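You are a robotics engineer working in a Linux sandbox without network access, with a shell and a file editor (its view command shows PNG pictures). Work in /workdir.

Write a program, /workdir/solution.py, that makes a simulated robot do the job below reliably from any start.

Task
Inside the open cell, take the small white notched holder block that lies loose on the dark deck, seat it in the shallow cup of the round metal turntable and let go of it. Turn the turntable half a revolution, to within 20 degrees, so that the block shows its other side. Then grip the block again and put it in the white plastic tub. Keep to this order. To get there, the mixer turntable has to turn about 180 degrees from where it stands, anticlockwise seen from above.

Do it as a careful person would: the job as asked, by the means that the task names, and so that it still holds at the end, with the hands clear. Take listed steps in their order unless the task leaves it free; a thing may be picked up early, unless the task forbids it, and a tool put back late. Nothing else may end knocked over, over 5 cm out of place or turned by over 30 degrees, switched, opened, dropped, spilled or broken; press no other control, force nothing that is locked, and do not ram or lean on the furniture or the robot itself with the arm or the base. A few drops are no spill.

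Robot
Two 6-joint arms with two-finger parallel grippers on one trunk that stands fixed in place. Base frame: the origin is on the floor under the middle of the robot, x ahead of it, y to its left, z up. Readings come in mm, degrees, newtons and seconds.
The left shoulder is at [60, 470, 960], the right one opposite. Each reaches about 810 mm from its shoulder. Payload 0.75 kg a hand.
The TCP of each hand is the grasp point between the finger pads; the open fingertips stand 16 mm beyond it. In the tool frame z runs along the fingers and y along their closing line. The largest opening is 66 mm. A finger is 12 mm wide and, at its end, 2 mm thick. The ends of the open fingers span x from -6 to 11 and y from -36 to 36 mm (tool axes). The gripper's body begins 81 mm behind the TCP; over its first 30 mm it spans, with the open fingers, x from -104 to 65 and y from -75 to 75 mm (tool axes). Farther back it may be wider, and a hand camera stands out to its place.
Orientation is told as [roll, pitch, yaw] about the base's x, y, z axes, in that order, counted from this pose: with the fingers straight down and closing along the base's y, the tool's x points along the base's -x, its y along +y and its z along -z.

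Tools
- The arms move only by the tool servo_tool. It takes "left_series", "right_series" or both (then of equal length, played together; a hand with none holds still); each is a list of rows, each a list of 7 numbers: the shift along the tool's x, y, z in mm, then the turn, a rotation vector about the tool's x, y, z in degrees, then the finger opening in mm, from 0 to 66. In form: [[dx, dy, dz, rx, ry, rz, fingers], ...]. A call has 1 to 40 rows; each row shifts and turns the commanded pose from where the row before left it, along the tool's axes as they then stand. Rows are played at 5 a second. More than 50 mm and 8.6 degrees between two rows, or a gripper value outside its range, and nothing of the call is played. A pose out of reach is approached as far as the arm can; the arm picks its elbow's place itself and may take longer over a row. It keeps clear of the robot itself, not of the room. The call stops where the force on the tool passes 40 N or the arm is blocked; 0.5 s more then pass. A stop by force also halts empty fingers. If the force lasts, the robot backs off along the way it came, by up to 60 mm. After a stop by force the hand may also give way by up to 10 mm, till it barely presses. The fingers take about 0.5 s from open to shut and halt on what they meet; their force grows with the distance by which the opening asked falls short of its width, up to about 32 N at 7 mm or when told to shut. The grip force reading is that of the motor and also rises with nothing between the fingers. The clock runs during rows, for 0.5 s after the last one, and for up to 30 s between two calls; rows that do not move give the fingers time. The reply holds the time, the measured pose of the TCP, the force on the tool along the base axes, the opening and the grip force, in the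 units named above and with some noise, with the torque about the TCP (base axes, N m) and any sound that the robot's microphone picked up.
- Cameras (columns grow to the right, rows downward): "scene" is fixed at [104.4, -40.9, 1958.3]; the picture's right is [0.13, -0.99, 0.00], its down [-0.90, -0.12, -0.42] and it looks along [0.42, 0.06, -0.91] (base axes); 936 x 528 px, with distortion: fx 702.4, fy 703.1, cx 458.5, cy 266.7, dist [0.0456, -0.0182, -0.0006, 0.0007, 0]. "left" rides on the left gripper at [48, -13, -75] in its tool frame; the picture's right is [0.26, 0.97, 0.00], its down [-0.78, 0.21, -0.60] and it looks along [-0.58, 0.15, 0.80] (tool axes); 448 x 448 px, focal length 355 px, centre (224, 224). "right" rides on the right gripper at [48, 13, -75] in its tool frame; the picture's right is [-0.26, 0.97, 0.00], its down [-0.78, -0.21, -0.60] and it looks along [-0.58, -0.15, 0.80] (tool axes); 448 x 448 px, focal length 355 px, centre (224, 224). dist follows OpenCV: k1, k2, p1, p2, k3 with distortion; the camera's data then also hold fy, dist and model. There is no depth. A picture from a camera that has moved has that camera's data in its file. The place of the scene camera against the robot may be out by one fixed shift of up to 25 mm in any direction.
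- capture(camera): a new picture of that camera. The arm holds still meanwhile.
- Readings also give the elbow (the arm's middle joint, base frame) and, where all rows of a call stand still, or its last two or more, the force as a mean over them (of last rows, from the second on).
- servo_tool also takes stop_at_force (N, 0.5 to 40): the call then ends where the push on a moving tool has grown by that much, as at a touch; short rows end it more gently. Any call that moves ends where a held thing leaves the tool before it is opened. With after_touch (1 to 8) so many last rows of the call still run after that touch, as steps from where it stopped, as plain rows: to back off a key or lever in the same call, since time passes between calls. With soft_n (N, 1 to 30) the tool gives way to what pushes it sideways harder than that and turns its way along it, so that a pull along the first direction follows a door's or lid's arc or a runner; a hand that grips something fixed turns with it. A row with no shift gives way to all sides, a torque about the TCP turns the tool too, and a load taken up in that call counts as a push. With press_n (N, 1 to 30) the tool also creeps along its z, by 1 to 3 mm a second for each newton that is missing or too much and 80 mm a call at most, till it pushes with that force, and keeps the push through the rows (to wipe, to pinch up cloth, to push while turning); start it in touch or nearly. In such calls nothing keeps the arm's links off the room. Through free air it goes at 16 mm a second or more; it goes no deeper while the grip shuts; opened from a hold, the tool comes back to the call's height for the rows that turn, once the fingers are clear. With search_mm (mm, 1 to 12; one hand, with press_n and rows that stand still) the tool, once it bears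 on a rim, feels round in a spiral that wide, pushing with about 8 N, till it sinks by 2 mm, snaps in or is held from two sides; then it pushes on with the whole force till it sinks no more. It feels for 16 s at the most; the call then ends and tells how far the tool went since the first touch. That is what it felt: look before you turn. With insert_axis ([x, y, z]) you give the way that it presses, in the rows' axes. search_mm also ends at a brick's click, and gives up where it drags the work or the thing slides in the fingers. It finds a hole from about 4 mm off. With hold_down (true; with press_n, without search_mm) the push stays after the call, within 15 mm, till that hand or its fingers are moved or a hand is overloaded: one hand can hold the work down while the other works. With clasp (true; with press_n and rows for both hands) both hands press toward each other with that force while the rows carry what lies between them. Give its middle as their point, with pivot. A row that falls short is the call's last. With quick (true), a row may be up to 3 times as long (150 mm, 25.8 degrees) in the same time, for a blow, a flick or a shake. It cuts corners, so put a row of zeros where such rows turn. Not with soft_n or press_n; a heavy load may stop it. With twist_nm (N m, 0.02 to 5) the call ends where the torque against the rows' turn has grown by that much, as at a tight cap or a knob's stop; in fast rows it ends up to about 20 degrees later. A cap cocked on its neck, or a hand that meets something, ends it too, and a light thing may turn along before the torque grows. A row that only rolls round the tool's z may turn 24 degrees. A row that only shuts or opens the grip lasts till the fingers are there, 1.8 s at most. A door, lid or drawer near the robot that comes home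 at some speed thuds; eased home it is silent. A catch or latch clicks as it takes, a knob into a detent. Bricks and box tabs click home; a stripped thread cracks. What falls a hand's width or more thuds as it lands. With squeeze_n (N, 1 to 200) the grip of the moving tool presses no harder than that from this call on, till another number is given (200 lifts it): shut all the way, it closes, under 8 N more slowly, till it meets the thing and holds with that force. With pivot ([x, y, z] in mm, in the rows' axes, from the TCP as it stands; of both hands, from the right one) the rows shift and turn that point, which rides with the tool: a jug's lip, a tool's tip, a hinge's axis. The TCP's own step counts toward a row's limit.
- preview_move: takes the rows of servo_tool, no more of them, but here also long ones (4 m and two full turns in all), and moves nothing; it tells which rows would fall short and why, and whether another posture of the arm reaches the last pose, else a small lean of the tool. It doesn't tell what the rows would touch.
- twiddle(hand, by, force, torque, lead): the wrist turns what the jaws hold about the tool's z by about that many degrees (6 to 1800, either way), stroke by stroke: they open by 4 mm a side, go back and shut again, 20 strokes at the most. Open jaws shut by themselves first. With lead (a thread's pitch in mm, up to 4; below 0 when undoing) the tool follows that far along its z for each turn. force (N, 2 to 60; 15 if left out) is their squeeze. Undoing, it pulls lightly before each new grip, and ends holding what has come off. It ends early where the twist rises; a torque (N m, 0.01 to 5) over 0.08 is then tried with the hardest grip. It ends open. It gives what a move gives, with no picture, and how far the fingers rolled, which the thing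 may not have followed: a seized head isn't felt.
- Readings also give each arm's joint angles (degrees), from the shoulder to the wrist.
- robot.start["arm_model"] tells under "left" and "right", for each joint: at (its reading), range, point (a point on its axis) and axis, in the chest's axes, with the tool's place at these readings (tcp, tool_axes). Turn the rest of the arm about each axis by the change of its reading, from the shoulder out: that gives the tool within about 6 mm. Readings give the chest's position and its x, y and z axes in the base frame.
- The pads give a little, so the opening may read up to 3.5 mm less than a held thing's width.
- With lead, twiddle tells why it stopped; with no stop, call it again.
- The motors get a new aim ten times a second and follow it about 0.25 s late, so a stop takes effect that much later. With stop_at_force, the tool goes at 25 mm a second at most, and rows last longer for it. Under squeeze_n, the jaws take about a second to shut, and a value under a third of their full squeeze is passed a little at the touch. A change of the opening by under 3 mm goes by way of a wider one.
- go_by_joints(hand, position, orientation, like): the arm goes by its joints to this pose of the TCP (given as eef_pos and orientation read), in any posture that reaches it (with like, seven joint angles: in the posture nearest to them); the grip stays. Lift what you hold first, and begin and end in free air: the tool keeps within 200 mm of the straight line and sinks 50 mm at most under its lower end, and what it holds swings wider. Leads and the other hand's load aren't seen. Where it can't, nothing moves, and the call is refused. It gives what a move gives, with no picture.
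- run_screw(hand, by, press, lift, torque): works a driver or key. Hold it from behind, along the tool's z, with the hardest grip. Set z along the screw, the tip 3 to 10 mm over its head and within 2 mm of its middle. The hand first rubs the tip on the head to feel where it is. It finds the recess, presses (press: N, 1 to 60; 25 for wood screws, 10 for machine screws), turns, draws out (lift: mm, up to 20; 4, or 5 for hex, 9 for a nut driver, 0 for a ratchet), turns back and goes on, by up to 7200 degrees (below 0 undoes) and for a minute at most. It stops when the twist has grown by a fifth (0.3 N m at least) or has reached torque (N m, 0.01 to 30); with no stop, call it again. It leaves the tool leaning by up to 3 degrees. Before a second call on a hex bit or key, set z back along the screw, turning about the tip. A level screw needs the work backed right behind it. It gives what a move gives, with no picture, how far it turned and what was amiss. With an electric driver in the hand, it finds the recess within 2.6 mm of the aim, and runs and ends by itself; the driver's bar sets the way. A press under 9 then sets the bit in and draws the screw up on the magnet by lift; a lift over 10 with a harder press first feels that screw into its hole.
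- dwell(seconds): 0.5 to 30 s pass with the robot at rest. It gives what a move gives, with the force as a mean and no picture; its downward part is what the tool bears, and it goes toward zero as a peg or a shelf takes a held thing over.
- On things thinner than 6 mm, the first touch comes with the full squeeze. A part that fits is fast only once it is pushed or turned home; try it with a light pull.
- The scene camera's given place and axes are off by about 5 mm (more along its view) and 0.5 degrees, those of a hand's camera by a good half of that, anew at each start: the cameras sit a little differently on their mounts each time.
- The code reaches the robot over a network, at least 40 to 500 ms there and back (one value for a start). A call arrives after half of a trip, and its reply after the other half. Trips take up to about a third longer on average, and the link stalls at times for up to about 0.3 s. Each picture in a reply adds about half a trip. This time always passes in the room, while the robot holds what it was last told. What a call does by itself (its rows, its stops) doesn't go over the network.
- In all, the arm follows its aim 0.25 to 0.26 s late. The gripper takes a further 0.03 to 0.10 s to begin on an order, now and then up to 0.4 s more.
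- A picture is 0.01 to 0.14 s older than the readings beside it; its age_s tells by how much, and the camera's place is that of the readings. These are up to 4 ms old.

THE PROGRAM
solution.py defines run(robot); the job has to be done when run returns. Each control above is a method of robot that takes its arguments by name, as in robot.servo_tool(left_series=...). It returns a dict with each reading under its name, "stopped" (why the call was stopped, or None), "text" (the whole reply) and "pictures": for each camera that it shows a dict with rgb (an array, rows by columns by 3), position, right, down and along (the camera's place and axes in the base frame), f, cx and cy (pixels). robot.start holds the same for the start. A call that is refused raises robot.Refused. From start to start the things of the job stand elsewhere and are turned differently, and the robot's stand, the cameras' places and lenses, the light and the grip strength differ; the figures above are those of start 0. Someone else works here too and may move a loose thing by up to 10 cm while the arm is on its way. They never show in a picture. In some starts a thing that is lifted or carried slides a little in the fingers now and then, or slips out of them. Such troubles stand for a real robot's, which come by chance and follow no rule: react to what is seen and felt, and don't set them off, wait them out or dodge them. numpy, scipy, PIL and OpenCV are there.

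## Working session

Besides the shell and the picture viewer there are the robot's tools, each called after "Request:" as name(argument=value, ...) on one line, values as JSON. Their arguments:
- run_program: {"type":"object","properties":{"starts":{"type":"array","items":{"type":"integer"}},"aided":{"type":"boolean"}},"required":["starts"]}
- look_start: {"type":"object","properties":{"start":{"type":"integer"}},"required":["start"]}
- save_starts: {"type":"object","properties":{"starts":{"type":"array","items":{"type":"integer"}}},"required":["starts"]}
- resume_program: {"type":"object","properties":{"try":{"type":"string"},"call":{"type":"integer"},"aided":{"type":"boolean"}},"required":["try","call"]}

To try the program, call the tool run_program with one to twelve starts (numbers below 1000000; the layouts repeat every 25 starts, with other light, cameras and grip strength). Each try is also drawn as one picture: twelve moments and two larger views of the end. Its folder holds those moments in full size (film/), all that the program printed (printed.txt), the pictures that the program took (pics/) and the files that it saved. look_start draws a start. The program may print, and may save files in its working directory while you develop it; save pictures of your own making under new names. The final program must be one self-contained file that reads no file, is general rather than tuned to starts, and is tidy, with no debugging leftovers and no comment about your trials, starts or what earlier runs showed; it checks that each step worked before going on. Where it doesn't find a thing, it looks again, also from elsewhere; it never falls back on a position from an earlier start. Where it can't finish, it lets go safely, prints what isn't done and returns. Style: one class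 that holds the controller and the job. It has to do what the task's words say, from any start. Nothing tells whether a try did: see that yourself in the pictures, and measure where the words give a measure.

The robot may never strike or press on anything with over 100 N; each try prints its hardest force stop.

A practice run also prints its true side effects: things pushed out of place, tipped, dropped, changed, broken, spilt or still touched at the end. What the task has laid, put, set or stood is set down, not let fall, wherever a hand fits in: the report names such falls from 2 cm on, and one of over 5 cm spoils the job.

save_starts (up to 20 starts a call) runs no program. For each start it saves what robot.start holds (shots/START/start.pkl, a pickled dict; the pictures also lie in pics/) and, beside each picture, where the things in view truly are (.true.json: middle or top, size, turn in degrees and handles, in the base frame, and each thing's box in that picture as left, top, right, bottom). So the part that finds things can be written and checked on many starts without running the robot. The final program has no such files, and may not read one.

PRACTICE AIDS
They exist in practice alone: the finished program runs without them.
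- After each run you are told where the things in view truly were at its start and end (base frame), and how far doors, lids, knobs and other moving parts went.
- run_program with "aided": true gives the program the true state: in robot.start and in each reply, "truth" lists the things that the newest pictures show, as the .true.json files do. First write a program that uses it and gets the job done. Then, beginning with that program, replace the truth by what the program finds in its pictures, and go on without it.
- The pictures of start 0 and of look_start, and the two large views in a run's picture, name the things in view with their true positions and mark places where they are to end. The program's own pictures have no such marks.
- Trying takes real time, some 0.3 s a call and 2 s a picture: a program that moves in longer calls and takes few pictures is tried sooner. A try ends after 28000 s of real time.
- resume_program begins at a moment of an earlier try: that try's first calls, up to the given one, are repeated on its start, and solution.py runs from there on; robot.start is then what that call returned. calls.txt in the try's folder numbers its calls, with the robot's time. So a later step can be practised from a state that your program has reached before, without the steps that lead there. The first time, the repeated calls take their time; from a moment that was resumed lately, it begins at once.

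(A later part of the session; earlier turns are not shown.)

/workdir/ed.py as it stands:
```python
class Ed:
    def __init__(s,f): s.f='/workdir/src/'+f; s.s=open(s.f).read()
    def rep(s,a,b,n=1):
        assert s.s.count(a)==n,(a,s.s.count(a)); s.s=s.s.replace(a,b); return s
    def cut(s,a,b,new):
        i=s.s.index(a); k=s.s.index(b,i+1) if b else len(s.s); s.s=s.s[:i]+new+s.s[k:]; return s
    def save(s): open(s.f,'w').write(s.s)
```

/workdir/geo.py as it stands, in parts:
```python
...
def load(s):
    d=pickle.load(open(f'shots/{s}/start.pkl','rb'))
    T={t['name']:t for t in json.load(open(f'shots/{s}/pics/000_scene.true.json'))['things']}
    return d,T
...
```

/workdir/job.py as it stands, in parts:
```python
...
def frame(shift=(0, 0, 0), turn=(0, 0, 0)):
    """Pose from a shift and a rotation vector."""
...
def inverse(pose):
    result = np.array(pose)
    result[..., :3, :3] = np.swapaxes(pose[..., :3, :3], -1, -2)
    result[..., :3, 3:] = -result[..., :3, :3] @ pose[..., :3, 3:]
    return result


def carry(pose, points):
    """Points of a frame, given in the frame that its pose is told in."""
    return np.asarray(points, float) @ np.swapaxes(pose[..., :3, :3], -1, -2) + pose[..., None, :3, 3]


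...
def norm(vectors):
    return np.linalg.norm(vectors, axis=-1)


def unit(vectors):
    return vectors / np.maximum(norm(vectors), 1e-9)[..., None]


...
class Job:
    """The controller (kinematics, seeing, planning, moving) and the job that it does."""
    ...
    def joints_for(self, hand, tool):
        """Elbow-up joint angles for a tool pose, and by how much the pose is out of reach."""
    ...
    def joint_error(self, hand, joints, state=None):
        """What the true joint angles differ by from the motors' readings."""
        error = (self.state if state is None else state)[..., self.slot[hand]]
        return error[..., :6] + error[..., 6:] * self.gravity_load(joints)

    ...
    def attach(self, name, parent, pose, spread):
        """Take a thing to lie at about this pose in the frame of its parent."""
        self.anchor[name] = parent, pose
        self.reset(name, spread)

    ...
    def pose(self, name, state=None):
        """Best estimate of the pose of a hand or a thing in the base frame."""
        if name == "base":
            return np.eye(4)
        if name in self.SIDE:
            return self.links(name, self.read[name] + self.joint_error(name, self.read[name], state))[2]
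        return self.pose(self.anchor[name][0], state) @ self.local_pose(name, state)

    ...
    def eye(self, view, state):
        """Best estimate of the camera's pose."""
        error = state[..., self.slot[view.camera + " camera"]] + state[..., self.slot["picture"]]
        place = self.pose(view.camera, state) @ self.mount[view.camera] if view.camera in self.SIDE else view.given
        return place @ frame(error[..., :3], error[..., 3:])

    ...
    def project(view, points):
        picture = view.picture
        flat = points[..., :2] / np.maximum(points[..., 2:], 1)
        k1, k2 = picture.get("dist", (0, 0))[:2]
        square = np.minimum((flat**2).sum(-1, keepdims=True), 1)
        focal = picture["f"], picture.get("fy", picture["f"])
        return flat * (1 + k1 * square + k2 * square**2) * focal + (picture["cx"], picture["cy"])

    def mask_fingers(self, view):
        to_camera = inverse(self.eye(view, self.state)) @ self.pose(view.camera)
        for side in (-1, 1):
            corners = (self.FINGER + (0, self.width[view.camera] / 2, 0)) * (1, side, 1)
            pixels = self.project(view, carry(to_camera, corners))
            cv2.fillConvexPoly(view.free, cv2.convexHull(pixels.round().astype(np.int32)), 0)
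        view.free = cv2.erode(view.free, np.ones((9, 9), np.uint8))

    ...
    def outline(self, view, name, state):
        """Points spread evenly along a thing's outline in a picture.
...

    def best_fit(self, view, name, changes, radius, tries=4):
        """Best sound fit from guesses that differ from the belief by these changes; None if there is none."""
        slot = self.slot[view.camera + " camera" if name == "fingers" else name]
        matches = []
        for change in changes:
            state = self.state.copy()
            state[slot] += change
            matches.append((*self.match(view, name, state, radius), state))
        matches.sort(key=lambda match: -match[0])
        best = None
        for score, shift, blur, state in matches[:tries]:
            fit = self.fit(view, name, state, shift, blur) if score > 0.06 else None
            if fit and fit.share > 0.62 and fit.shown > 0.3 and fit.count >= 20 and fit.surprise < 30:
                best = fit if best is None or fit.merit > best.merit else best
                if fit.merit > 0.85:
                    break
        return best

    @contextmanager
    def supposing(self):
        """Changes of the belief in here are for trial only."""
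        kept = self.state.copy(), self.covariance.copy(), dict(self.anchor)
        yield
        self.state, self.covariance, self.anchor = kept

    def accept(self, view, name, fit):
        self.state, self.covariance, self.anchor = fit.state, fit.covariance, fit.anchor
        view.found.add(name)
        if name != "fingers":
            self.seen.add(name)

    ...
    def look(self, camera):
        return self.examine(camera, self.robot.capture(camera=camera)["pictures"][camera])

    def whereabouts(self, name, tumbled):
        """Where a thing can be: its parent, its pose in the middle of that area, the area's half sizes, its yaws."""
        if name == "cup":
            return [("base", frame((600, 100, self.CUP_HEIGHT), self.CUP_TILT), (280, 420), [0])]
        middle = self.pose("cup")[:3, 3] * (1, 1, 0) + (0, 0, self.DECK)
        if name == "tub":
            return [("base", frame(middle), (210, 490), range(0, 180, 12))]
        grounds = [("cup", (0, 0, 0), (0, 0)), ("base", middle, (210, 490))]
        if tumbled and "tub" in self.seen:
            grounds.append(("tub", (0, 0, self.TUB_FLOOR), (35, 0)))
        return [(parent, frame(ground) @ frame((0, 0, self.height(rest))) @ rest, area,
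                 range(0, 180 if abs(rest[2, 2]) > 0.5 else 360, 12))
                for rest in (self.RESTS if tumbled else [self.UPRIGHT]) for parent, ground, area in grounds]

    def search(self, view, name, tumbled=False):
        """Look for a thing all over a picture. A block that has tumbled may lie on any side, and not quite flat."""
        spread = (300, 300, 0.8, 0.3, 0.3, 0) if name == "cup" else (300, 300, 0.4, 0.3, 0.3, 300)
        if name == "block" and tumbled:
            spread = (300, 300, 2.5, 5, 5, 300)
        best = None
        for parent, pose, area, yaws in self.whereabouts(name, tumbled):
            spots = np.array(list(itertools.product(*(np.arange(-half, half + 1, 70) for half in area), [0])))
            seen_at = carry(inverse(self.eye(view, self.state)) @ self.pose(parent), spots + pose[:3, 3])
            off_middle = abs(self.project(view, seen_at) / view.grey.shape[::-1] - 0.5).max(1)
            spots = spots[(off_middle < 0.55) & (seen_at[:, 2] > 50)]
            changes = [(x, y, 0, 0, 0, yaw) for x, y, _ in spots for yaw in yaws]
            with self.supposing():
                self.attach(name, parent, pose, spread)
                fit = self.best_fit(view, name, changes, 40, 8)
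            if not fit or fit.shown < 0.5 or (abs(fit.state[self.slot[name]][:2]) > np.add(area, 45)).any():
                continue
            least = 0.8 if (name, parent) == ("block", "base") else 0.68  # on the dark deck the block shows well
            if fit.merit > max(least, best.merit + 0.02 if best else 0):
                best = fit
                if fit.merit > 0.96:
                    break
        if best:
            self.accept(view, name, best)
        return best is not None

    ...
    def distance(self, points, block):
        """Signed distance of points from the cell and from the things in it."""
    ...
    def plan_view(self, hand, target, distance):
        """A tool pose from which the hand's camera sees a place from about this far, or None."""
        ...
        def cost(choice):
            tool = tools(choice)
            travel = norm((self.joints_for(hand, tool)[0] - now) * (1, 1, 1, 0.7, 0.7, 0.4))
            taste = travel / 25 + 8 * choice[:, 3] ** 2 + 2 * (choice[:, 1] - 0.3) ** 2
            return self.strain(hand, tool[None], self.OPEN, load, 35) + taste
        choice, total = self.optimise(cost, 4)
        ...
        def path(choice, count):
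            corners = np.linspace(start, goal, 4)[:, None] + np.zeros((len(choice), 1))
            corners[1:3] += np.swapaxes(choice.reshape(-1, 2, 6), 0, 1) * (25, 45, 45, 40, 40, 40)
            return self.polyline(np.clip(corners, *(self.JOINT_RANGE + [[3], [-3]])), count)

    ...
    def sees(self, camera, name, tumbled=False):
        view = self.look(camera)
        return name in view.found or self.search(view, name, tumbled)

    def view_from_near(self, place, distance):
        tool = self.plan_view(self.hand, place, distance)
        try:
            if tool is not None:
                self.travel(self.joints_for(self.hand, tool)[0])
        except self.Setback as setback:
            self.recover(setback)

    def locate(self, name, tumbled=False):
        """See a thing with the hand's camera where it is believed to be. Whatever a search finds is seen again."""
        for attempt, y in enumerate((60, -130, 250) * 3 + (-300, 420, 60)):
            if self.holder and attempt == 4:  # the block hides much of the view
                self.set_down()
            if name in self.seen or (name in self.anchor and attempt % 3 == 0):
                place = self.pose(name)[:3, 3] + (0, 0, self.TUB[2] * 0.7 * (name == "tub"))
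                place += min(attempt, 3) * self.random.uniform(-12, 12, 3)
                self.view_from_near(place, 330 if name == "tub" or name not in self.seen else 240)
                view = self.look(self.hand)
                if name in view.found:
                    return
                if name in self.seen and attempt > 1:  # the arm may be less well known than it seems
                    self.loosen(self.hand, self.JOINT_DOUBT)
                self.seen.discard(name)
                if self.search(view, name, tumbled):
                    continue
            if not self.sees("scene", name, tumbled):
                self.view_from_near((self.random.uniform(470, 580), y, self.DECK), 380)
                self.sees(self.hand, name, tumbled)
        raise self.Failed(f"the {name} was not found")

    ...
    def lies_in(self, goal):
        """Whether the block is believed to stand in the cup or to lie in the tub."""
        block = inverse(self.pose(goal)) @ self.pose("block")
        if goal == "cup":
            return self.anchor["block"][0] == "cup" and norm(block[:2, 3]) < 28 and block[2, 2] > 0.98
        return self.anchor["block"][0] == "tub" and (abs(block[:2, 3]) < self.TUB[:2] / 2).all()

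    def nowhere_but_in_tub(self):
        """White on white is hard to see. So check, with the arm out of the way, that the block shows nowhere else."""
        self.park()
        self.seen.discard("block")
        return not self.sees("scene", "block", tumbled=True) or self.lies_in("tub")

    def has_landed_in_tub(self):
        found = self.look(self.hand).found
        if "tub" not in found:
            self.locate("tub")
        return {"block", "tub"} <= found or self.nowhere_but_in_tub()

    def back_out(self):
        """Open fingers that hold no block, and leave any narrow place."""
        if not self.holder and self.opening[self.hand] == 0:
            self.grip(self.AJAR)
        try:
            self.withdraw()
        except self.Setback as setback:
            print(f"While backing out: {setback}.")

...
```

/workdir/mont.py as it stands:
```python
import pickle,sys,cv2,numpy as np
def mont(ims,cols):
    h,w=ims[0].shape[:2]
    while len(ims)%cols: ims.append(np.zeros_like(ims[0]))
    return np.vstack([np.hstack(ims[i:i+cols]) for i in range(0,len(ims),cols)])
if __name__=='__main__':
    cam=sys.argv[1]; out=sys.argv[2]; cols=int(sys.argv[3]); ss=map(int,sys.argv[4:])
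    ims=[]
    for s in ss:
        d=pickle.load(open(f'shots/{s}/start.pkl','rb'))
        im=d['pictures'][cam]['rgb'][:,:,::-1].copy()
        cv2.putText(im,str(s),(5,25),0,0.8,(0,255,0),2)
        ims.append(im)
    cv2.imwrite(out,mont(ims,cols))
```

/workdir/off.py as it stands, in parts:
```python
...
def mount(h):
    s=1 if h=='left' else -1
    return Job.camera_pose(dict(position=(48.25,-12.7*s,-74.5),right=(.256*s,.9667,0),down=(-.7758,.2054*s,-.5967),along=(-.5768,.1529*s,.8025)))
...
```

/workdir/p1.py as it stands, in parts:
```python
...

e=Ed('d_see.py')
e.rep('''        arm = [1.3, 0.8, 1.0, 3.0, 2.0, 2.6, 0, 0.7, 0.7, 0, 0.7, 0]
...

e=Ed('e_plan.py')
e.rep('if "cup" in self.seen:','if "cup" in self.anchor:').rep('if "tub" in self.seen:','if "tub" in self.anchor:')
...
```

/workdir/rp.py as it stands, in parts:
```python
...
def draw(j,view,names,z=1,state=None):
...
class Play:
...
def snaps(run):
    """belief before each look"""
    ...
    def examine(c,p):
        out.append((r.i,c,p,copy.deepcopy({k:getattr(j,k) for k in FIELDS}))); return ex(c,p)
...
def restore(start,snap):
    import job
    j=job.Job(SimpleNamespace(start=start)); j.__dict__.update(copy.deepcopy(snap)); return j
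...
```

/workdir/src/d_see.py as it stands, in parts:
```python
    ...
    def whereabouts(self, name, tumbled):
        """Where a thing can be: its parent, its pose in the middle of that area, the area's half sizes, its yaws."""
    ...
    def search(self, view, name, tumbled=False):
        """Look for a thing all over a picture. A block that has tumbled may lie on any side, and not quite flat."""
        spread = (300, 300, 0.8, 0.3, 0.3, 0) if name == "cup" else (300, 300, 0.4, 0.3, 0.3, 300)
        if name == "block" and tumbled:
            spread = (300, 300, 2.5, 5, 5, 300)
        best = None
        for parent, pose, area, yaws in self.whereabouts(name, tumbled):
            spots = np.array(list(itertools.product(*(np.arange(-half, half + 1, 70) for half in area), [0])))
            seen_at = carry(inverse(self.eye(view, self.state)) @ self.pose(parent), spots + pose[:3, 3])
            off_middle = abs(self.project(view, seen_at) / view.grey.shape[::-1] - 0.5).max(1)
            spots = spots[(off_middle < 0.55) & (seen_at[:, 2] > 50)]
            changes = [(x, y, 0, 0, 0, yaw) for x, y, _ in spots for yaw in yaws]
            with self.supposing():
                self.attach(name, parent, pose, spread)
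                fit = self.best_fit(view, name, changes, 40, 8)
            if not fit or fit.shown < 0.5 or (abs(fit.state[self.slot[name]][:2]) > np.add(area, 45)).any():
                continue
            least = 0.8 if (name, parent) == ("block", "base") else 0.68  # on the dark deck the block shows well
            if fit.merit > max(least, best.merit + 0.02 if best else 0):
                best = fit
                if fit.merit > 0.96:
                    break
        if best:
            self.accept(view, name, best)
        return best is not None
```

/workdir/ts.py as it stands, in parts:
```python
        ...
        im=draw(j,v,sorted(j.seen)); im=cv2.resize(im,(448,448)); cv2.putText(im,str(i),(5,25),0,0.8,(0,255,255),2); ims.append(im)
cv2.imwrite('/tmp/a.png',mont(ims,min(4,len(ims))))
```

```bash
cd /workdir && cat > t22.py <<'E'
from rp import *
start,S=snaps('014_start28'); ims=[]
for i,c,p,snap in S:
    if i in (51,66,82,84,103,107,105,108):
        j=restore(start,snap); v=j.examine(c,p)
        if c=='scene':
            j.search(v,'block',True)
            z=6; im=draw(j,v,sorted(j.seen),z); px=j.project(v,(np.linalg.inv(j.eye(v,j.state))@j.pose('cup'))[:3,3])*z
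            x,y=px.astype(int); im=im[y-224:y+224,x-224:x+224]
        else: im=draw(j,v,sorted(j.seen))
        im=im.copy(); cv2.putText(im,str(i),(5,25),0,0.8,(0,255,255),2); ims.append(im)
cv2.imwrite('/tmp/a.png',mont(ims,4))
E
python3 t22.py && echo ok; tail -12 runs/014_start28/log.txt | cut -c1-150
```

```text
ok
 1864 #209   drive l 22 q [37. 25. 61. 29. 61. 76.] dq [-0.1 -0.1  0.1  0.  -0.   0.1] d [0.3 0.6 0.4] at [ 477.   47. 1082.] F [ 0.  0. -0.] w 66.0
 1864 #210   look left | cup 0.94/0.3/0 tub 1.00/0.5/0 |  missed ['block']
 1864 #210   search block (True,) block 0.98/1.0/0 block@tub [ 8.8 -0.8 19.5] yaw 96 tilt 1 3s
 1870 #211   drive l 22 q [42. 23. 63. 27. 67. 79.] dq [-0.2  0.   0.6  0.1 -0.4 -0.2] d [ 1.3  1.1 -3.5] at [ 419.   33. 1070.] F [ 5. -4.  1.] w 66.
 1870 #212   look left | block 0.88/1.0/2 cup 1.00/0.3/1 tub 0.99/0.7/1 | block@tub [ 8.9 -0.7 17. ] yaw 96 tilt 1 missed []
 1870 #212 PARK
 1877 #213   drive l 22 q [ 15. -20.  90.   0. 110.  -0.] dq [-0.4 -0.2  0.1  0.1 -0.2 -0.4] d [-0.   1.4  0.5] at [ 288.  410. 1166.] F [ 1. -0. -0.]
 1877 #214   look scene | cup 0.96/0.5/0 tub 0.92/1.0/0 |  missed []
 1877 #214   search block (True,) block 0.80/0.5/5 block@tub [ 68.5 -34.5  32.6] yaw -4 tilt 101 28s
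 1877 #214   grip 66 66.0 None
 1877 #214 PARK
 1908 #215   drive l 22 q [ 15. -20.  90.   0. 110.  -0.] dq [-0.2 -0.  -0.1  0.1  0.1 -0.4] d [-0.   0.7  0.7] at [ 288.  410. 1166.] F [ 1.  0. -1.]
```

View /tmp/a.png

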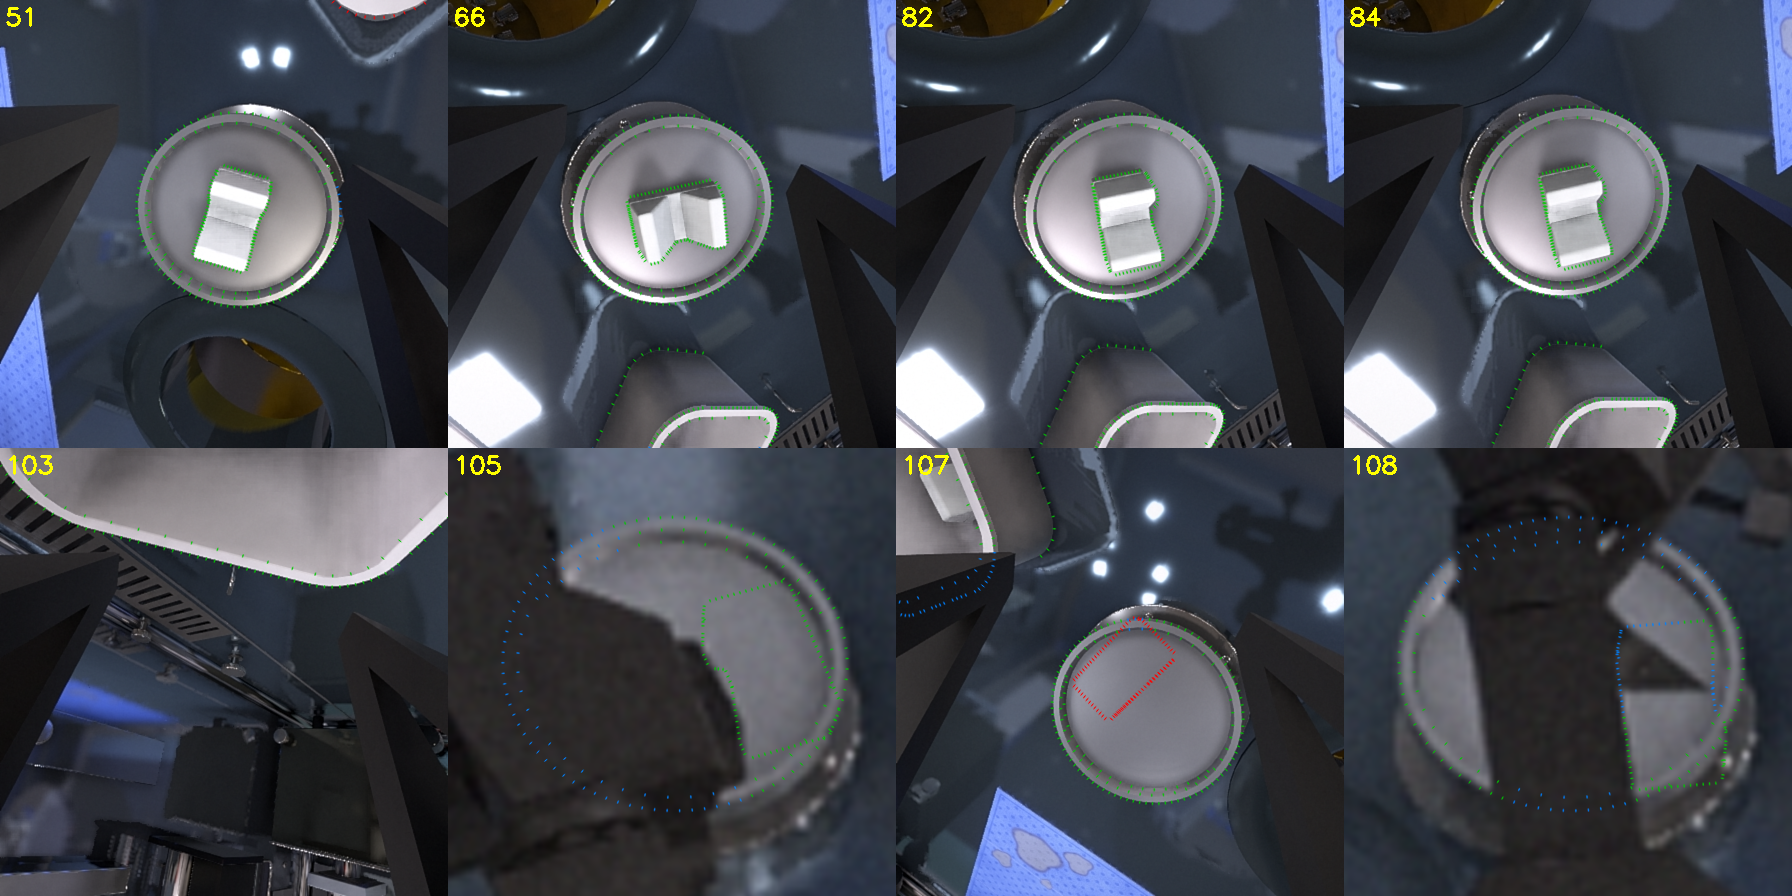

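```bash
cd /workdir && cat > /tmp/e5.py <<'E'
import sys; sys.path.insert(0,'/workdir')
from ed import Ed
e=Ed('d_see.py')
e.rep('''        for parent, pose, area, yaws in self.whereabouts(name, tumbled):
''','''        for parent, pose, area, yaws in self.whereabouts(name, tumbled):
            if view.camera == "scene" and parent != "base":  # too coarse for the block against a bright ground
                continue
''')
e.save()
E
python3 /tmp/e5.py && python3 mk.py && cat > t23.py <<'E'
"""scene pictures with the block not on the deck: best false merit of a tumbled search"""
import glob,time
from rp import *
runs=sorted(glob.glob('runs/01[0-4]_start*'))[int(sys.argv[1])::2]
for d in runs:
    start,S=snaps(d[5:]); n=0
    for i,c,p,snap in S:
        if c=='scene' and i>0 and snap['anchor'].get('block',('',))[0]!='base' and n<2:
            n+=1
            j=restore(start,snap); j.seen.discard('block'); j.holder=None; v=j.examine(c,p); fits=[]; bf=j.best_fit
            def spy(*a):
                f=bf(*a); fits.append(f); return f
            j.best_fit=spy; t=time.time(); r=j.search(v,'block',True)
            print(d[5:],i,r,[('%.2f/%.1f'%(f.merit,f.shown)) if f else '-' for f in fits],j.pose('block')[:3,3].round() if r else '','%.0fs'%(time.time()-t),flush=True)
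E
(python3 t23.py 0 > /tmp/o0 & python3 t23.py 1 > /tmp/o1; wait); cat /tmp/o0 /tmp/o1
```

```text
010_start11 120 True ['-', '0.82/0.9', '0.60/1.0', '-'] [501. 174. 929.] 32s
011_start26 82 False ['-', '0.66/1.0', '-', '0.72/1.0']  40s
011_start32 105 False ['0.68/1.0', '-', '-', '0.65/1.0']  36s
011_start32 108 False ['0.64/1.0', '-', '-', '0.62/1.0']  45s
011_start38 176 False ['0.78/1.0', '0.66/1.0', '-', '-']  31s
011_start46 89 False ['0.69/1.0', '0.66/1.0', '-', '0.65/1.0']  33s
012_start34 104 False ['0.63/1.0', '0.73/1.0', '0.75/1.0', '0.67/1.0']  27s
013_start28 101 False ['0.86/1.0', '0.88/1.0', '0.68/1.0', '0.88/1.0']  29s
013_start31 149 False ['-', '0.65/1.0', '-', '-']  30s
014_start27 129 False ['-', '-', '-', '-']  31s
010_start19 81 True ['0.82/1.0', '0.69/1.0', '-', '-'] [ 353. -201.  916.] 28s
010_start24 81 False ['0.68/1.0', '0.65/1.0', '-', '-']  33s
011_start29 113 False ['-', '-', '-', '-']  32s
011_start37 108 False ['-', '-', '-', '-']  44s
011_start47 92 False ['0.72/1.0', '0.70/1.0', '-', '0.73/1.0']  35s
012_start28 78 False ['0.86/1.0', '0.88/1.0', '0.68/1.0', '0.88/1.0']  30s
012_start33 115 False ['-', '0.69/1.0', '0.67/1.0', '0.67/1.0']  36s
013_start30 147 False ['-', '-', '-', '-']  23s
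014_start28 105 False ['0.86/1.0', '0.88/1.0', '0.68/1.0', '0.88/1.0']  30s
014_start28 108 False ['0.87/1.0', '0.88/1.0', '0.67/0.9', '0.88/1.0']  30s
```

```bash
cd /workdir && cat > t24.py <<'E'
from rp import *
start,S=snaps('014_start28'); ims=[]
for i,c,p,snap in S:
    if i in (66,82,86):
        j=restore(start,snap); v=j.examine(c,p)
        z=4; im=draw(j,v,sorted(j.seen),z); px=j.project(v,(np.linalg.inv(j.eye(v,j.state))@j.pose('block'))[:3,3])*z
        x,y=np.clip(px.astype(int),320,448*z-320); im=im[y-320:y+320,x-320:x+320]
        im=im.copy(); cv2.putText(im,str(i),(5,25),0,0.8,(0,255,255),2); ims.append(im)
cv2.imwrite('/tmp/a.png',mont(ims,3))
E
python3 t24.py && echo ok
```

```text
ok
```

View /tmp/a.png

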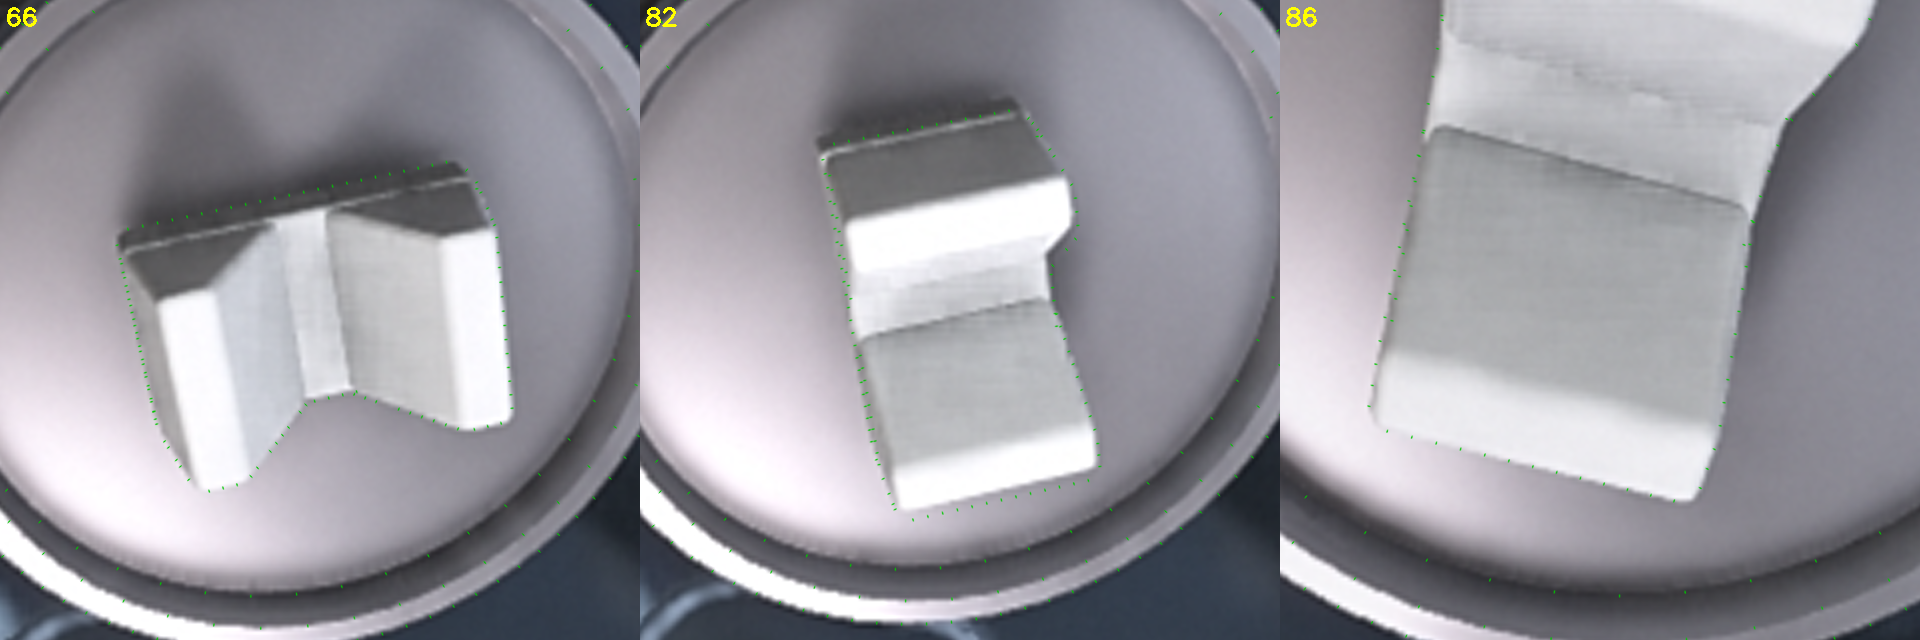

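```bash
cd /workdir && cat > t25.py <<'E'
from rp import *
ims=[]
for run,call in (('010_start11',120),('010_start19',81),('012_start28',78),('011_start38',176)):
    start,S=snaps(run)
    for i,c,p,snap in S:
        if i==call:
            j=restore(start,snap); j.seen.discard('block'); j.holder=None; v=j.examine(c,p); fits=[]; bf=j.best_fit
            def spy(*a):
                f=bf(*a); fits.append(f); return f
            j.best_fit=spy; j.search(v,'block',True)
            f=max((f for f in fits if f),key=lambda f:f.merit); j.accept(v,'block',f); print(run,j.pose('block')[:3,3].round(),j.pose('cup')[:3,3].round())
            z=5; im=draw(j,v,sorted(j.seen),z); px=j.project(v,(np.linalg.inv(j.eye(v,j.state))@j.pose('block'))[:3,3])*z
            x,y=np.clip(px.astype(int),224,np.array([936,528])*z-224); im=im[y-224:y+224,x-224:x+224]
            im=im.copy(); cv2.putText(im,run,(5,25),0,0.8,(0,255,255),2); ims.append(im)
cv2.imwrite('/tmp/b.png',mont(ims,4))
E
python3 t25.py && echo ok
```

```text
010_start11 [501. 174. 929.] [594. 178. 933.]
010_start19 [ 353. -201.  916.] [593. 184. 932.]
012_start28 [808. 614. 929.] [548. 186. 932.]
011_start38 [ 348. -223.  916.] [589. 185. 932.]
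ok
```

View /tmp/b.png

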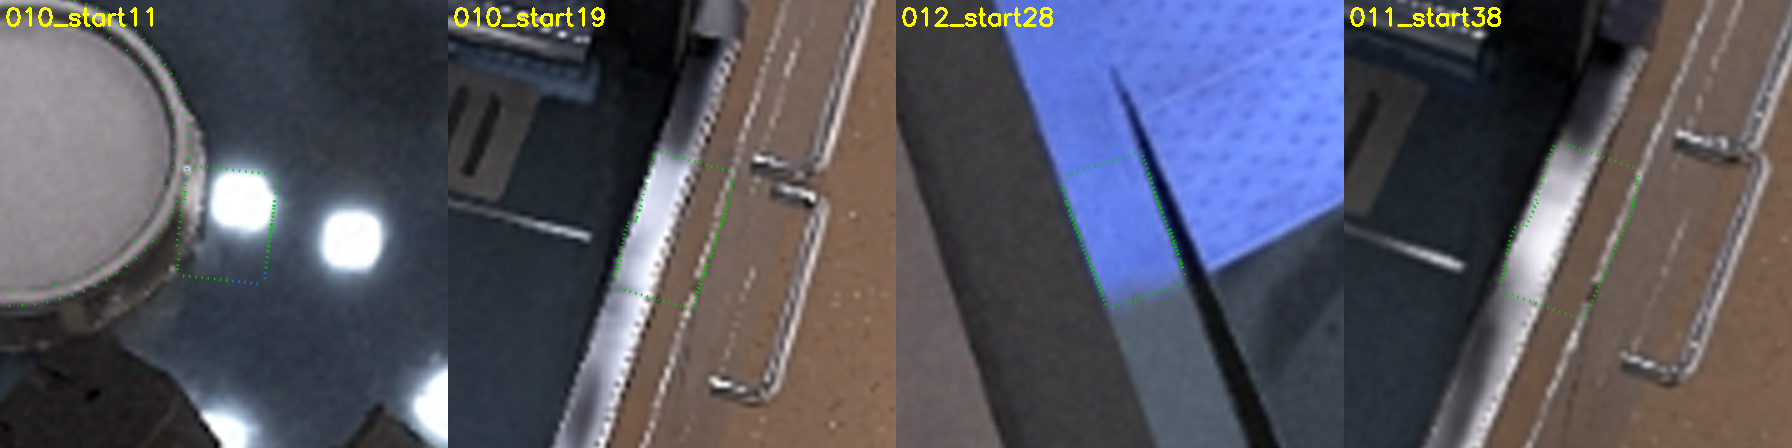

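```bash
cd /workdir && cat t9.py; cat > t26.py <<'E'
"""true block fits in start scene pictures"""
import glob,time,json
from rp import *
import job
ds=sorted(glob.glob('shots/*/start.pkl'),key=lambda s:int(s.split('/')[1]))[int(sys.argv[1])::2]
for d in ds:
    st=pickle.load(open(d,'rb')); j=job.Job(SimpleNamespace(start=st))
    tr=[t for f in glob.glob(d[:-9]+'pics/*scene*.true.json') for t in json.load(open(f))] 
    v=j.examine('left',st['pictures']['left']); j.search(v,'cup')
    v=j.examine('scene',st['pictures']['scene'])
    if 'cup' not in j.seen and not j.search(v,'cup'): print(d,'no cup'); continue
    fits=[]; bf=j.best_fit
    def spy(*a):
        f=bf(*a); fits.append(f); return f
    j.best_fit=spy; r=j.search(v,'block'); f=fits[0]
    T=[t['middle'] for t in tr if 'syringe holder' in t['name']]
    print(d.split('/')[1],r,'%.2f/%.1f m%.2f'%(f.share,f.shown,f.merit) if f else '-', round(np.linalg.norm(j.pose('block')[:2,3]-T[0][:2])) if r and T else ('notruth' if not T else ''),end=' | ',flush=True)
E
head -c 600 shots/0/pics/*scene*.true.json
```

```text
from off import *
import sys
A=Job.accept
def acc(s,v,n,f): s.last=getattr(s,'last',{}); s.last[n]=f; A(s,v,n,f)
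Job.accept=acc
def tell(j,v,n,T):
    if n not in v.found: return f'{n}:-'
    t=T[{'cup':'mixer cup','block':'large syringe holder','tub':'plastic tub'}[n]]; P=j.pose(n); f=j.last[n]
    e=P[:2,3]-t.get('centre',t.get('top'))[:2]; y=wrap(np.degrees(np.arctan2(P[1,0],P[0,0]))-t['yaw'],180) if n!='cup' else 0
    return f'{n[0]}({e[0]:.0f},{e[1]:.0f},{y:.0f}) {f.share:.2f}/{f.shown:.1f}'
for s in range(int(sys.argv[1]),40,2):
    d,T=load(s); j=Job(SimpleNamespace(start=d)); out=[]; t0=time.process_time()
    for c in ('left','scene'):
        v=j.examine(c,d['pictures'][c])
        for n in ('cup','block','tub'):
            if n not in j.seen and (n=='cup' or 'cup' in j.seen) and not (n=='tub' and c=='left'): j.search(v,n)
        out.append(c[0].upper()+' '+' '.join(tell(j,v,n,T) for n in ('cup','block','tub') if not (n=='tub' and c=='left')))
    print(s,' | '.join(out),'%.1fs'%(time.process_time()-t0),flush=True)
{"time_s": 0.0, "things": [{"name": "large syringe holder", "centre": [501.0, 220.0, 916.0], "size": [60.0, 35.0, 32.0], "yaw": -158.0, "tilt": 0, "foot_top_z": [900.0, 932.0], "box": [309, 281, 340, 325]}, {"name": "mixer cup", "top": [592.0, 134.0, 936.0], "size": [124.0, 124.0], "yaw": -90.0}, {"name": "mixer turntable", "centre": [593.0, 134.0, 934.0], "moves": "turns", "axis": [-0.23, 0.03, 0.97], "pivot": [595.0, 134.0, 926.0], "now": -0.0, "shut_open": [0.0, 360.0], "box": [343, 209, 430, 294]}, {"name": "plastic tub", "centre": [553.0, -162.0, 944.0], "size": [160.0, 110.0, 88.0], "yaw
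```

```bash
cd /workdir && sed -i "s/for t in json.load(open(f))\] /for t in json.load(open(f))['things']]/; s/t\['middle'\]/t['centre']/" t26.py && (python3 t26.py 0 > /tmp/o0 & python3 t26.py 1 > /tmp/o1; wait); cat /tmp/o0; echo; cat /tmp/o1
```

```text
0 False -  | 2 True 0.95/1.0 m0.95 9 | 4 False 0.80/0.7 m0.76  | 6 True 0.98/1.0 m0.98 7 | 8 True 1.00/1.0 m1.00 8 | 10 True 0.98/1.0 m0.98 3 | 12 False -  | 14 True 0.99/1.0 m0.98 6 | 16 True 1.00/0.7 m0.94 26 | 18 True 0.97/1.0 m0.96 5 | 20 True 0.90/1.0 m0.90 13 | 22 True 0.98/1.0 m0.97 5 | 24 True 0.87/1.0 m0.87 4 | 26 True 1.00/1.0 m1.00 10 | 28 False 0.88/1.0 m0.87  | 30 True 0.90/1.0 m0.89 13 | 32 True 0.88/1.0 m0.87 6 | 34 True 0.91/1.0 m0.90 9 | 36 True 0.98/1.0 m0.97 8 | 38 False 0.77/1.0 m0.76  | 
1 True 0.97/0.8 m0.94 7 | 3 True 0.99/1.0 m0.99 1 | 5 False -  | 7 True 0.88/1.0 m0.88 15 | 9 True 0.90/1.0 m0.90 10 | 11 True 0.99/1.0 m0.99 6 | 13 False 0.73/0.8 m0.70  | 15 True 1.00/1.0 m1.00 11 | 17 True 0.87/1.0 m0.86 1 | 19 True 1.00/1.0 m1.00 5 | 21 True 1.00/1.0 m1.00 4 | 23 True 0.93/1.0 m0.93 10 | 25 True 0.89/1.0 m0.89 14 | 27 True 0.89/1.0 m0.89 8 | 29 True 0.86/1.0 m0.86 2 | 31 True 0.88/0.6 m0.81 8 | 33 True 0.97/1.0 m0.97 8 | 35 True 0.91/1.0 m0.91 3 | 37 True 0.84/1.0 m0.84 16 | 39 True 1.00/1.0 m1.00 3 | 
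```

```bash
cd /workdir && cat > /tmp/e6.py <<'E'
import sys; sys.path.insert(0,'/workdir')
from ed import Ed
e=Ed('d_see.py')
e.rep('''    def best_fit(self, view, name, changes, radius, tries=4):
''','''    def best_fit(self, view, name, changes, radius, tries=4, suits=bool):
''')
e.rep('''            if fit and fit.share > 0.62 and fit.shown > 0.3 and fit.count >= 20 and fit.surprise < 30:
                best = fit if best is None or fit.merit > best.merit else best
                if fit.merit > 0.85:
''','''            if fit and fit.share > 0.62 and fit.shown > 0.3 and fit.count >= 20 and fit.surprise < 30 and suits(fit):
                best = fit if best is None or fit.merit > best.merit else best
                if fit.merit > 0.9:
''')
e.rep('self.CUP_TILT), (280, 420), [0])]','self.CUP_TILT), (320, 460), [0])]')
e.rep('frame(middle), (210, 490), range','frame(middle), (215, 495), range')
e.rep('grounds = [("cup", (0, 0, 0), (0, 0)), ("base", middle, (210, 490))]','grounds = [("cup", (0, 0, 0), (48, 48)), ("base", middle, (228, 495))]')
e.rep('(0, 0, self.TUB_FLOOR), (35, 0))','(0, 0, self.TUB_FLOOR), (70, 40))')
e.cut('        best = None\n        for parent, pose, area, yaws','        if best:\n            self.accept','''        best = None
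        for parent, pose, area, yaws in self.whereabouts(name, tumbled):
            if view.camera == "scene" and parent != "base":  # too coarse for the block against a bright ground
                continue
            lines = (np.linspace(-half, half, half // 35 * 2 + 1)[1::2] for half in area)
            spots = np.array(list(itertools.product(*lines, [0])))
            seen_at = carry(inverse(self.eye(view, self.state)) @ self.pose(parent), spots + pose[:3, 3])
            off_middle = abs(self.project(view, seen_at) / view.grey.shape[::-1] - 0.5).max(1)
            spots = spots[(off_middle < 0.55) & (seen_at[:, 2] > 50)]
            changes = [(x, y, 0, 0, 0, yaw) for x, y, _ in spots for yaw in yaws]
            with self.supposing():
                self.attach(name, parent, pose, spread)
                fit = self.best_fit(view, name, changes, 40, 8, partial(self.lies_within, name, area))
            least = 0.8 if (name, parent) == ("block", "base") else 0.68  # on the dark deck the block shows well
            if fit and fit.merit > max(least, best.merit + 0.02 if best else 0):
                best = fit
                if fit.merit > 0.96:
                    break
''')
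e.rep('''    def search(self, view''','''    def lies_within(self, name, area, fit):
        return fit.shown > 0.5 and (abs(fit.state[self.slot[name]][:2]) < area).all()

    def search(self, view''')
e.save()
e=Ed('e_plan.py')
e.rep('''            taste = travel / 25 + 8 * choice[:, 3] ** 2 + 2 * (choice[:, 1] - 0.3) ** 2
''','''            sight = np.multiply.outer(np.arange(25, 150, 5), unit((tool @ self.mount[hand])[:, :3, 3] - target))
            hidden = np.maximum(15 - self.distance(target + sight, False).min(0), 0)
            taste = hidden + travel / 25 + 8 * choice[:, 3] ** 2 + 2 * (choice[:, 1] - 0.3) ** 2
''')
e.save()
e=Ed('g_job.py')
e.rep('''        for attempt, y in enumerate((60, -130, 250) * 3 + (-300, 420, 60)):
''','''        lanes = itertools.cycle((60, -130, 250, 60, -300, 420))
        for attempt in range(14):
''')
e.rep('''            if not self.sees("scene", name, tumbled):
                self.view_from_near((self.random.uniform(470, 580), y, self.DECK), 380)
''','''            if attempt % 3 or not self.sees("scene", name, tumbled):
                self.view_from_near((self.random.uniform(470, 580), next(lanes), self.DECK), 380)
''')
e.cut('    def has_landed_in_tub','    def back_out','''    def has_landed_in_tub(self):
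        view = self.look(self.hand)
        if not {"block", "tub"} <= view.found:
            self.view_from_near(self.pose("block")[:3, 3], 280)
            view = self.look(self.hand)
        if "tub" not in view.found:
            self.locate("tub")
        elif "block" in view.found or self.search(view, "block", tumbled=True):
            return self.lies_in("tub")
        return self.nowhere_but_in_tub()

''')
e.save()
E
python3 /tmp/e6.py && python3 mk.py dev && cat > t27.py <<'E'
"""view plan into the tub after the put"""
import glob,re
from rp import *
from job import *
for d in sorted(glob.glob('runs/01[1-2]_start*')):
    start,S=snaps(d[5:])
    c=[x for x in S if x[1]!='scene' and x[3]['anchor'].get('block',('',))[0]=='tub']
    if not c: continue
    i,c,p,snap=c[0]; j=restore(start,snap); v=j.examine(c,p)
    b=j.pose('block')[:3,3]; t=j.plan_view(c,b,280)
    if t is None: print(d,'none'); continue
    eye=t@j.mount[c]; q=j.joints_for(c,t)[0]; j.read[c]=q-j.joint_error(c,q); sh=j.outline(v,'block',j.state)[3]
    v.free[:]=1; j.mask_fingers(v); sh=j.outline(v,'block',j.state)[3]
    print(d[5:],c,q.round(),'dist %.0f tilt %.0f shown %.2f'%(norm(eye[:3,3]-b),np.degrees(np.arccos(unit(eye[:3,3]-b)[2])),sh.mean()))
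E
python3 t27.py; (python3 t9.py 0 > /tmp/o0 & python3 t9.py 1 > /tmp/o1; wait); cat /tmp/o0 /tmp/o1 | sort -n | cut -c1-150
```

```text
011_start26 left [ 48.  25.  59.   9.  51. 106.] dist 279 tilt 31 shown 1.00
011_start29 left [44. 25. 60. 29. 63. 69.] dist 279 tilt 33 shown 1.00
011_start37 right [ 35.  28.  58.  18.  42. 104.] dist 278 tilt 31 shown 1.00
011_start38 right [  42.   33.   51.  -36.   48. -163.] dist 275 tilt 23 shown 1.00
011_start40 right [ 51.  17.  65.  -8. 101. -24.] dist 277 tilt 33 shown 0.82
011_start46 left [46. 21. 60. 18. 80. 57.] dist 278 tilt 33 shown 1.00
011_start47 left [53. 25. 59. 22. 58. 82.] dist 280 tilt 32 shown 1.00
012_start27 right [ 43.  24.  59. -32.  94. -48.] dist 281 tilt 35 shown 0.78
012_start28 left [51. 23. 60. 18. 73. 74.] dist 278 tilt 30 shown 0.78
012_start30 left [52. 23. 59. 16. 68. 80.] dist 279 tilt 31 shown 0.79
012_start31 left [49. 24. 59. 27. 67. 79.] dist 278 tilt 25 shown 0.84
012_start32 right [ 48.  19.  67.   6.  59. 106.] dist 276 tilt 28 shown 0.81
012_start33 right [ 50.  18.  62.  -1.  79. 138.] dist 277 tilt 20 shown 1.00
012_start34 right [38. 17. 65. 11. 85. 68.] dist 278 tilt 30 shown 0.82
012_start36 right [ 43.  19.  68.   3.  51. 123.] dist 280 tilt 24 shown 0.87
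0 L c(-17,-3,0) 0.97/1.0 b(-19,-5,0) 0.93/1.0 | S c(-18,-6,0) 0.94/1.0 b(-19,-6,-0) 1.00/0.2 t(-18,-5,-0) 0.96/1.0 11.2s
1 L c(-9,7,0) 0.94/0.6 b(-12,5,1) 1.00/1.0 | S c(-11,2,0) 0.93/0.9 b(-11,2,0) 0.97/0.8 t(-12,2,-0) 0.99/1.0 10.7s
2 L c(-0,-9,0) 0.99/1.0 b(-0,-4,-2) 0.93/1.0 | S c(1,-1,0) 0.97/1.0 b(-0,-1,-0) 0.94/1.0 t(0,-3,-0) 0.89/0.6 12.1s
3 L c(5,5,0) 0.97/1.0 b(3,3,1) 0.94/1.0 | S c(3,1,0) 0.93/0.8 b(2,1,0) 0.99/1.0 t(4,-0,1) 0.87/0.6 12.5s
4 L c(-1,-4,0) 0.93/0.7 b(-0,-3,-1) 0.94/1.0 | S c(-2,-4,0) 0.92/0.6 b(-2,-3,-1) 0.67/0.7 t(-3,-4,-0) 0.96/1.0 11.3s
5 L c(-2,-26,0) 0.91/0.6 b(3,-16,-6) 1.00/1.0 | S c(11,2,0) 0.93/0.8 b(10,2,-0) 1.00/0.2 t(10,2,-0) 0.98/0.9 11.0s
6 L c(-5,1,0) 0.97/1.0 b(-6,1,0) 1.00/1.0 | S c(-4,4,0) 0.90/1.0 b(-6,3,1) 0.99/1.0 t(-3,6,-0) 0.71/1.0 11.7s
7 L c(-18,6,0) 0.97/1.0 b(-20,-1,4) 1.00/1.0 | S c(-19,-6,0) 0.90/1.0 b(-20,-6,0) 0.88/1.0 t(-20,-7,-0) 0.84/0.8 11.2s
8 L c(5,8,0) 0.96/0.7 b(2,6,1) 0.99/1.0 | S c(3,6,0) 0.87/0.8 b(1,6,-0) 1.00/1.0 t(1,5,0) 0.97/1.0 11.3s
9 L c(-11,4,0) 0.95/1.0 b(-14,-8,4) 1.00/1.0 | S c(-13,-4,0) 0.98/0.9 b(-14,-7,1) 0.90/1.0 t(-11,-7,1) 0.98/0.6 12.1s
10 L c(-10,-11,0) 0.96/1.0 b(-9,-7,-2) 1.00/1.0 | S c(-3,1,0) 0.91/1.0 b(-4,1,-0) 0.98/1.0 t(-3,1,0) 0.93/1.0 9.6s
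11 L c(-4,-11,0) 0.96/1.0 block:- | S c(-2,-2,0) 0.95/1.0 b(-4,-3,0) 0.99/1.0 t(-2,-3,1) 0.85/0.9 18.5s
12 L c(12,23,0) 0.90/0.6 block:- | S c(5,12,0) 0.81/0.8 block:- t(5,12,-0) 0.98/1.0 16.3s
13 L c(-1,23,0) 0.97/1.0 b(-3,8,5) 0.92/1.0 | S c(-4,6,0) 0.97/0.9 b(-7,2,2) 0.75/0.8 t(-6,6,-0) 0.98/1.0 10.6s
14 L c(2,-3,0) 0.99/1.0 block:- | S c(1,-3,0) 0.90/0.8 b(-1,-3,-1) 0.99/1.0 t(1,-3,-0) 0.98/1.0 19.9s
15 L c(3,13,0) 0.90/0.5 b(1,6,3) 0.95/1.0 | S c(-1,5,0) 0.99/0.7 b(-3,5,0) 1.00/1.0 t(-2,5,-0) 0.97/1.0 13.0s
16 L c(-12,-8,0) 0.96/1.0 b(-12,-13,3) 0.90/0.8 | S c(-15,-10,0) 0.98/0.4 b(-16,-10,0) 1.00/0.7 t(-15,-10,-0) 0.99/1.0 11.0s
17 L c(-2,-6,0) 0.99/0.5 b(4,-1,-3) 1.00/1.0 | S c(4,6,0) 0.91/1.0 b(3,7,0) 0.89/1.0 t(2,5,-1) 0.99/1.0 11.6s
18 L c(6,4,0) 0.96/1.0 b(4,3,0) 1.00/1.0 | S c(5,4,0) 0.94/1.0 b(3,2,0) 0.98/1.0 t(8,4,1) 0.71/1.0 9.8s
19 L c(-7,-14,0) 0.97/1.0 b(-4,-8,-3) 0.97/1.0 | S c(-3,-1,0) 0.95/1.0 b(-4,-1,-0) 1.00/1.0 t(-3,-2,-0) 0.97/1.0 9.0s
20 L c(-2,15,0) 0.98/1.0 b(-3,8,3) 1.00/1.0 | S c(-4,3,0) 0.93/1.0 b(-5,2,0) 0.91/1.0 t(-3,1,1) 0.93/1.0 8.6s
21 L c(14,20,0) 0.78/0.5 b(9,20,-3) 0.90/0.6 | S c(2,12,0) 0.96/0.8 b(1,11,-1) 1.00/1.0 t(3,12,0) 0.96/1.0 9.5s
22 L c(-2,2,0) 0.95/1.0 b(-5,-1,2) 0.94/1.0 | S c(-5,-5,0) 0.95/0.7 b(-6,-5,0) 0.99/1.0 t(-7,-5,0) 0.95/1.0 8.1s
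23 L c(2,2,0) 0.98/0.8 b(5,5,-1) 1.00/1.0 | S c(4,7,0) 0.94/0.9 b(4,8,-0) 0.93/1.0 t(1,6,0) 0.96/0.8 9.9s
24 L c(-0,3,0) 0.97/1.0 b(-1,3,-1) 0.98/1.0 | S c(1,8,0) 0.93/1.0 b(-1,6,0) 0.87/1.0 t(3,6,0) 0.99/1.0 7.3s
25 L c(-16,-5,0) 0.97/1.0 b(-18,-7,0) 0.98/1.0 | S c(-16,-5,0) 0.68/0.6 b(-17,-6,-0) 0.89/1.0 t(-16,-7,-0) 0.99/1.0 8.2s
26 L c(-9,6,0) 0.97/1.0 b(-13,3,1) 1.00/1.0 | S c(-9,1,0) 0.93/1.0 b(-10,1,0) 1.00/1.0 tub:- 7.8s
27 L c(-2,-7,0) 0.97/1.0 b(-3,-2,-2) 1.00/1.0 | S c(-1,1,0) 0.90/1.0 b(-2,1,-0) 0.92/1.0 t(-4,0,-0) 0.92/1.0 7.4s
28 L c(4,4,0) 0.94/1.0 b(3,3,1) 0.99/1.0 | S c(2,1,0) 0.76/0.6 b(1,1,0) 1.00/0.8 t(2,0,1) 0.87/0.6 7.9s
29 L c(-2,-4,0) 0.95/0.8 b(-2,-3,-1) 0.94/1.0 | S c(1,1,0) 0.74/0.6 b(-1,-0,0) 0.86/1.0 tub:- 7.4s
30 L c(1,-24,0) 0.97/1.0 b(6,-13,-6) 1.00/1.0 | S c(10,3,0) 0.92/1.0 b(9,5,-1) 0.90/1.0 t(6,3,-1) 0.87/1.0 6.6s
31 L c(-5,1,0) 0.97/1.0 b(-7,1,1) 1.00/1.0 | S c(-6,1,0) 0.94/0.7 b(-8,1,0) 0.88/0.6 tub:- 6.8s
32 L c(-8,4,0) 0.95/0.9 b(-11,-3,5) 1.00/1.0 | S c(-13,-7,0) 0.95/1.0 b(-15,-8,1) 0.88/1.0 tub:- 7.4s
33 L c(4,7,0) 0.93/0.8 b(1,5,0) 1.00/1.0 | S c(3,3,0) 0.92/0.7 b(3,4,-1) 0.97/1.0 t(1,2,-0) 0.98/0.6 8.5s
34 L c(-12,7,0) 0.97/1.0 b(-14,-6,5) 1.00/1.0 | S c(-9,-8,0) 0.93/1.0 b(-10,-9,0) 0.91/1.0 t(-9,-10,0) 0.95/1.0 6.7s
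35 L c(-7,-12,0) 0.99/1.0 b(-6,-9,-2) 1.00/1.0 | S c(-3,2,0) 0.91/1.0 b(-4,2,-0) 0.90/1.0 t(-3,2,0) 0.97/1.0 6.9s
36 L c(-5,-11,0) 0.96/1.0 block:- | S c(-4,-3,0) 0.94/1.0 b(-4,-4,0) 0.98/1.0 t(-4,-3,0) 0.97/1.0 13.4s
37 L c(11,21,0) 0.99/1.0 b(10,16,2) 0.90/1.0 | S c(7,9,0) 0.81/1.0 b(6,8,0) 0.83/1.0 t(7,9,0) 1.00/1.0 8.3s
38 L c(1,24,0) 0.98/1.0 b(-1,10,5) 1.00/1.0 | S c(-5,4,0) 0.92/1.0 b(-6,3,1) 1.00/0.3 t(-5,4,-0) 0.99/1.0 6.9s
39 L c(4,-3,0) 0.97/1.0 b(3,-3,-0) 1.00/0.6 | S c(4,1,0) 0.83/1.0 b(3,0,-0) 1.00/1.0 t(2,-0,-0) 0.97/1.0 8.0s
```

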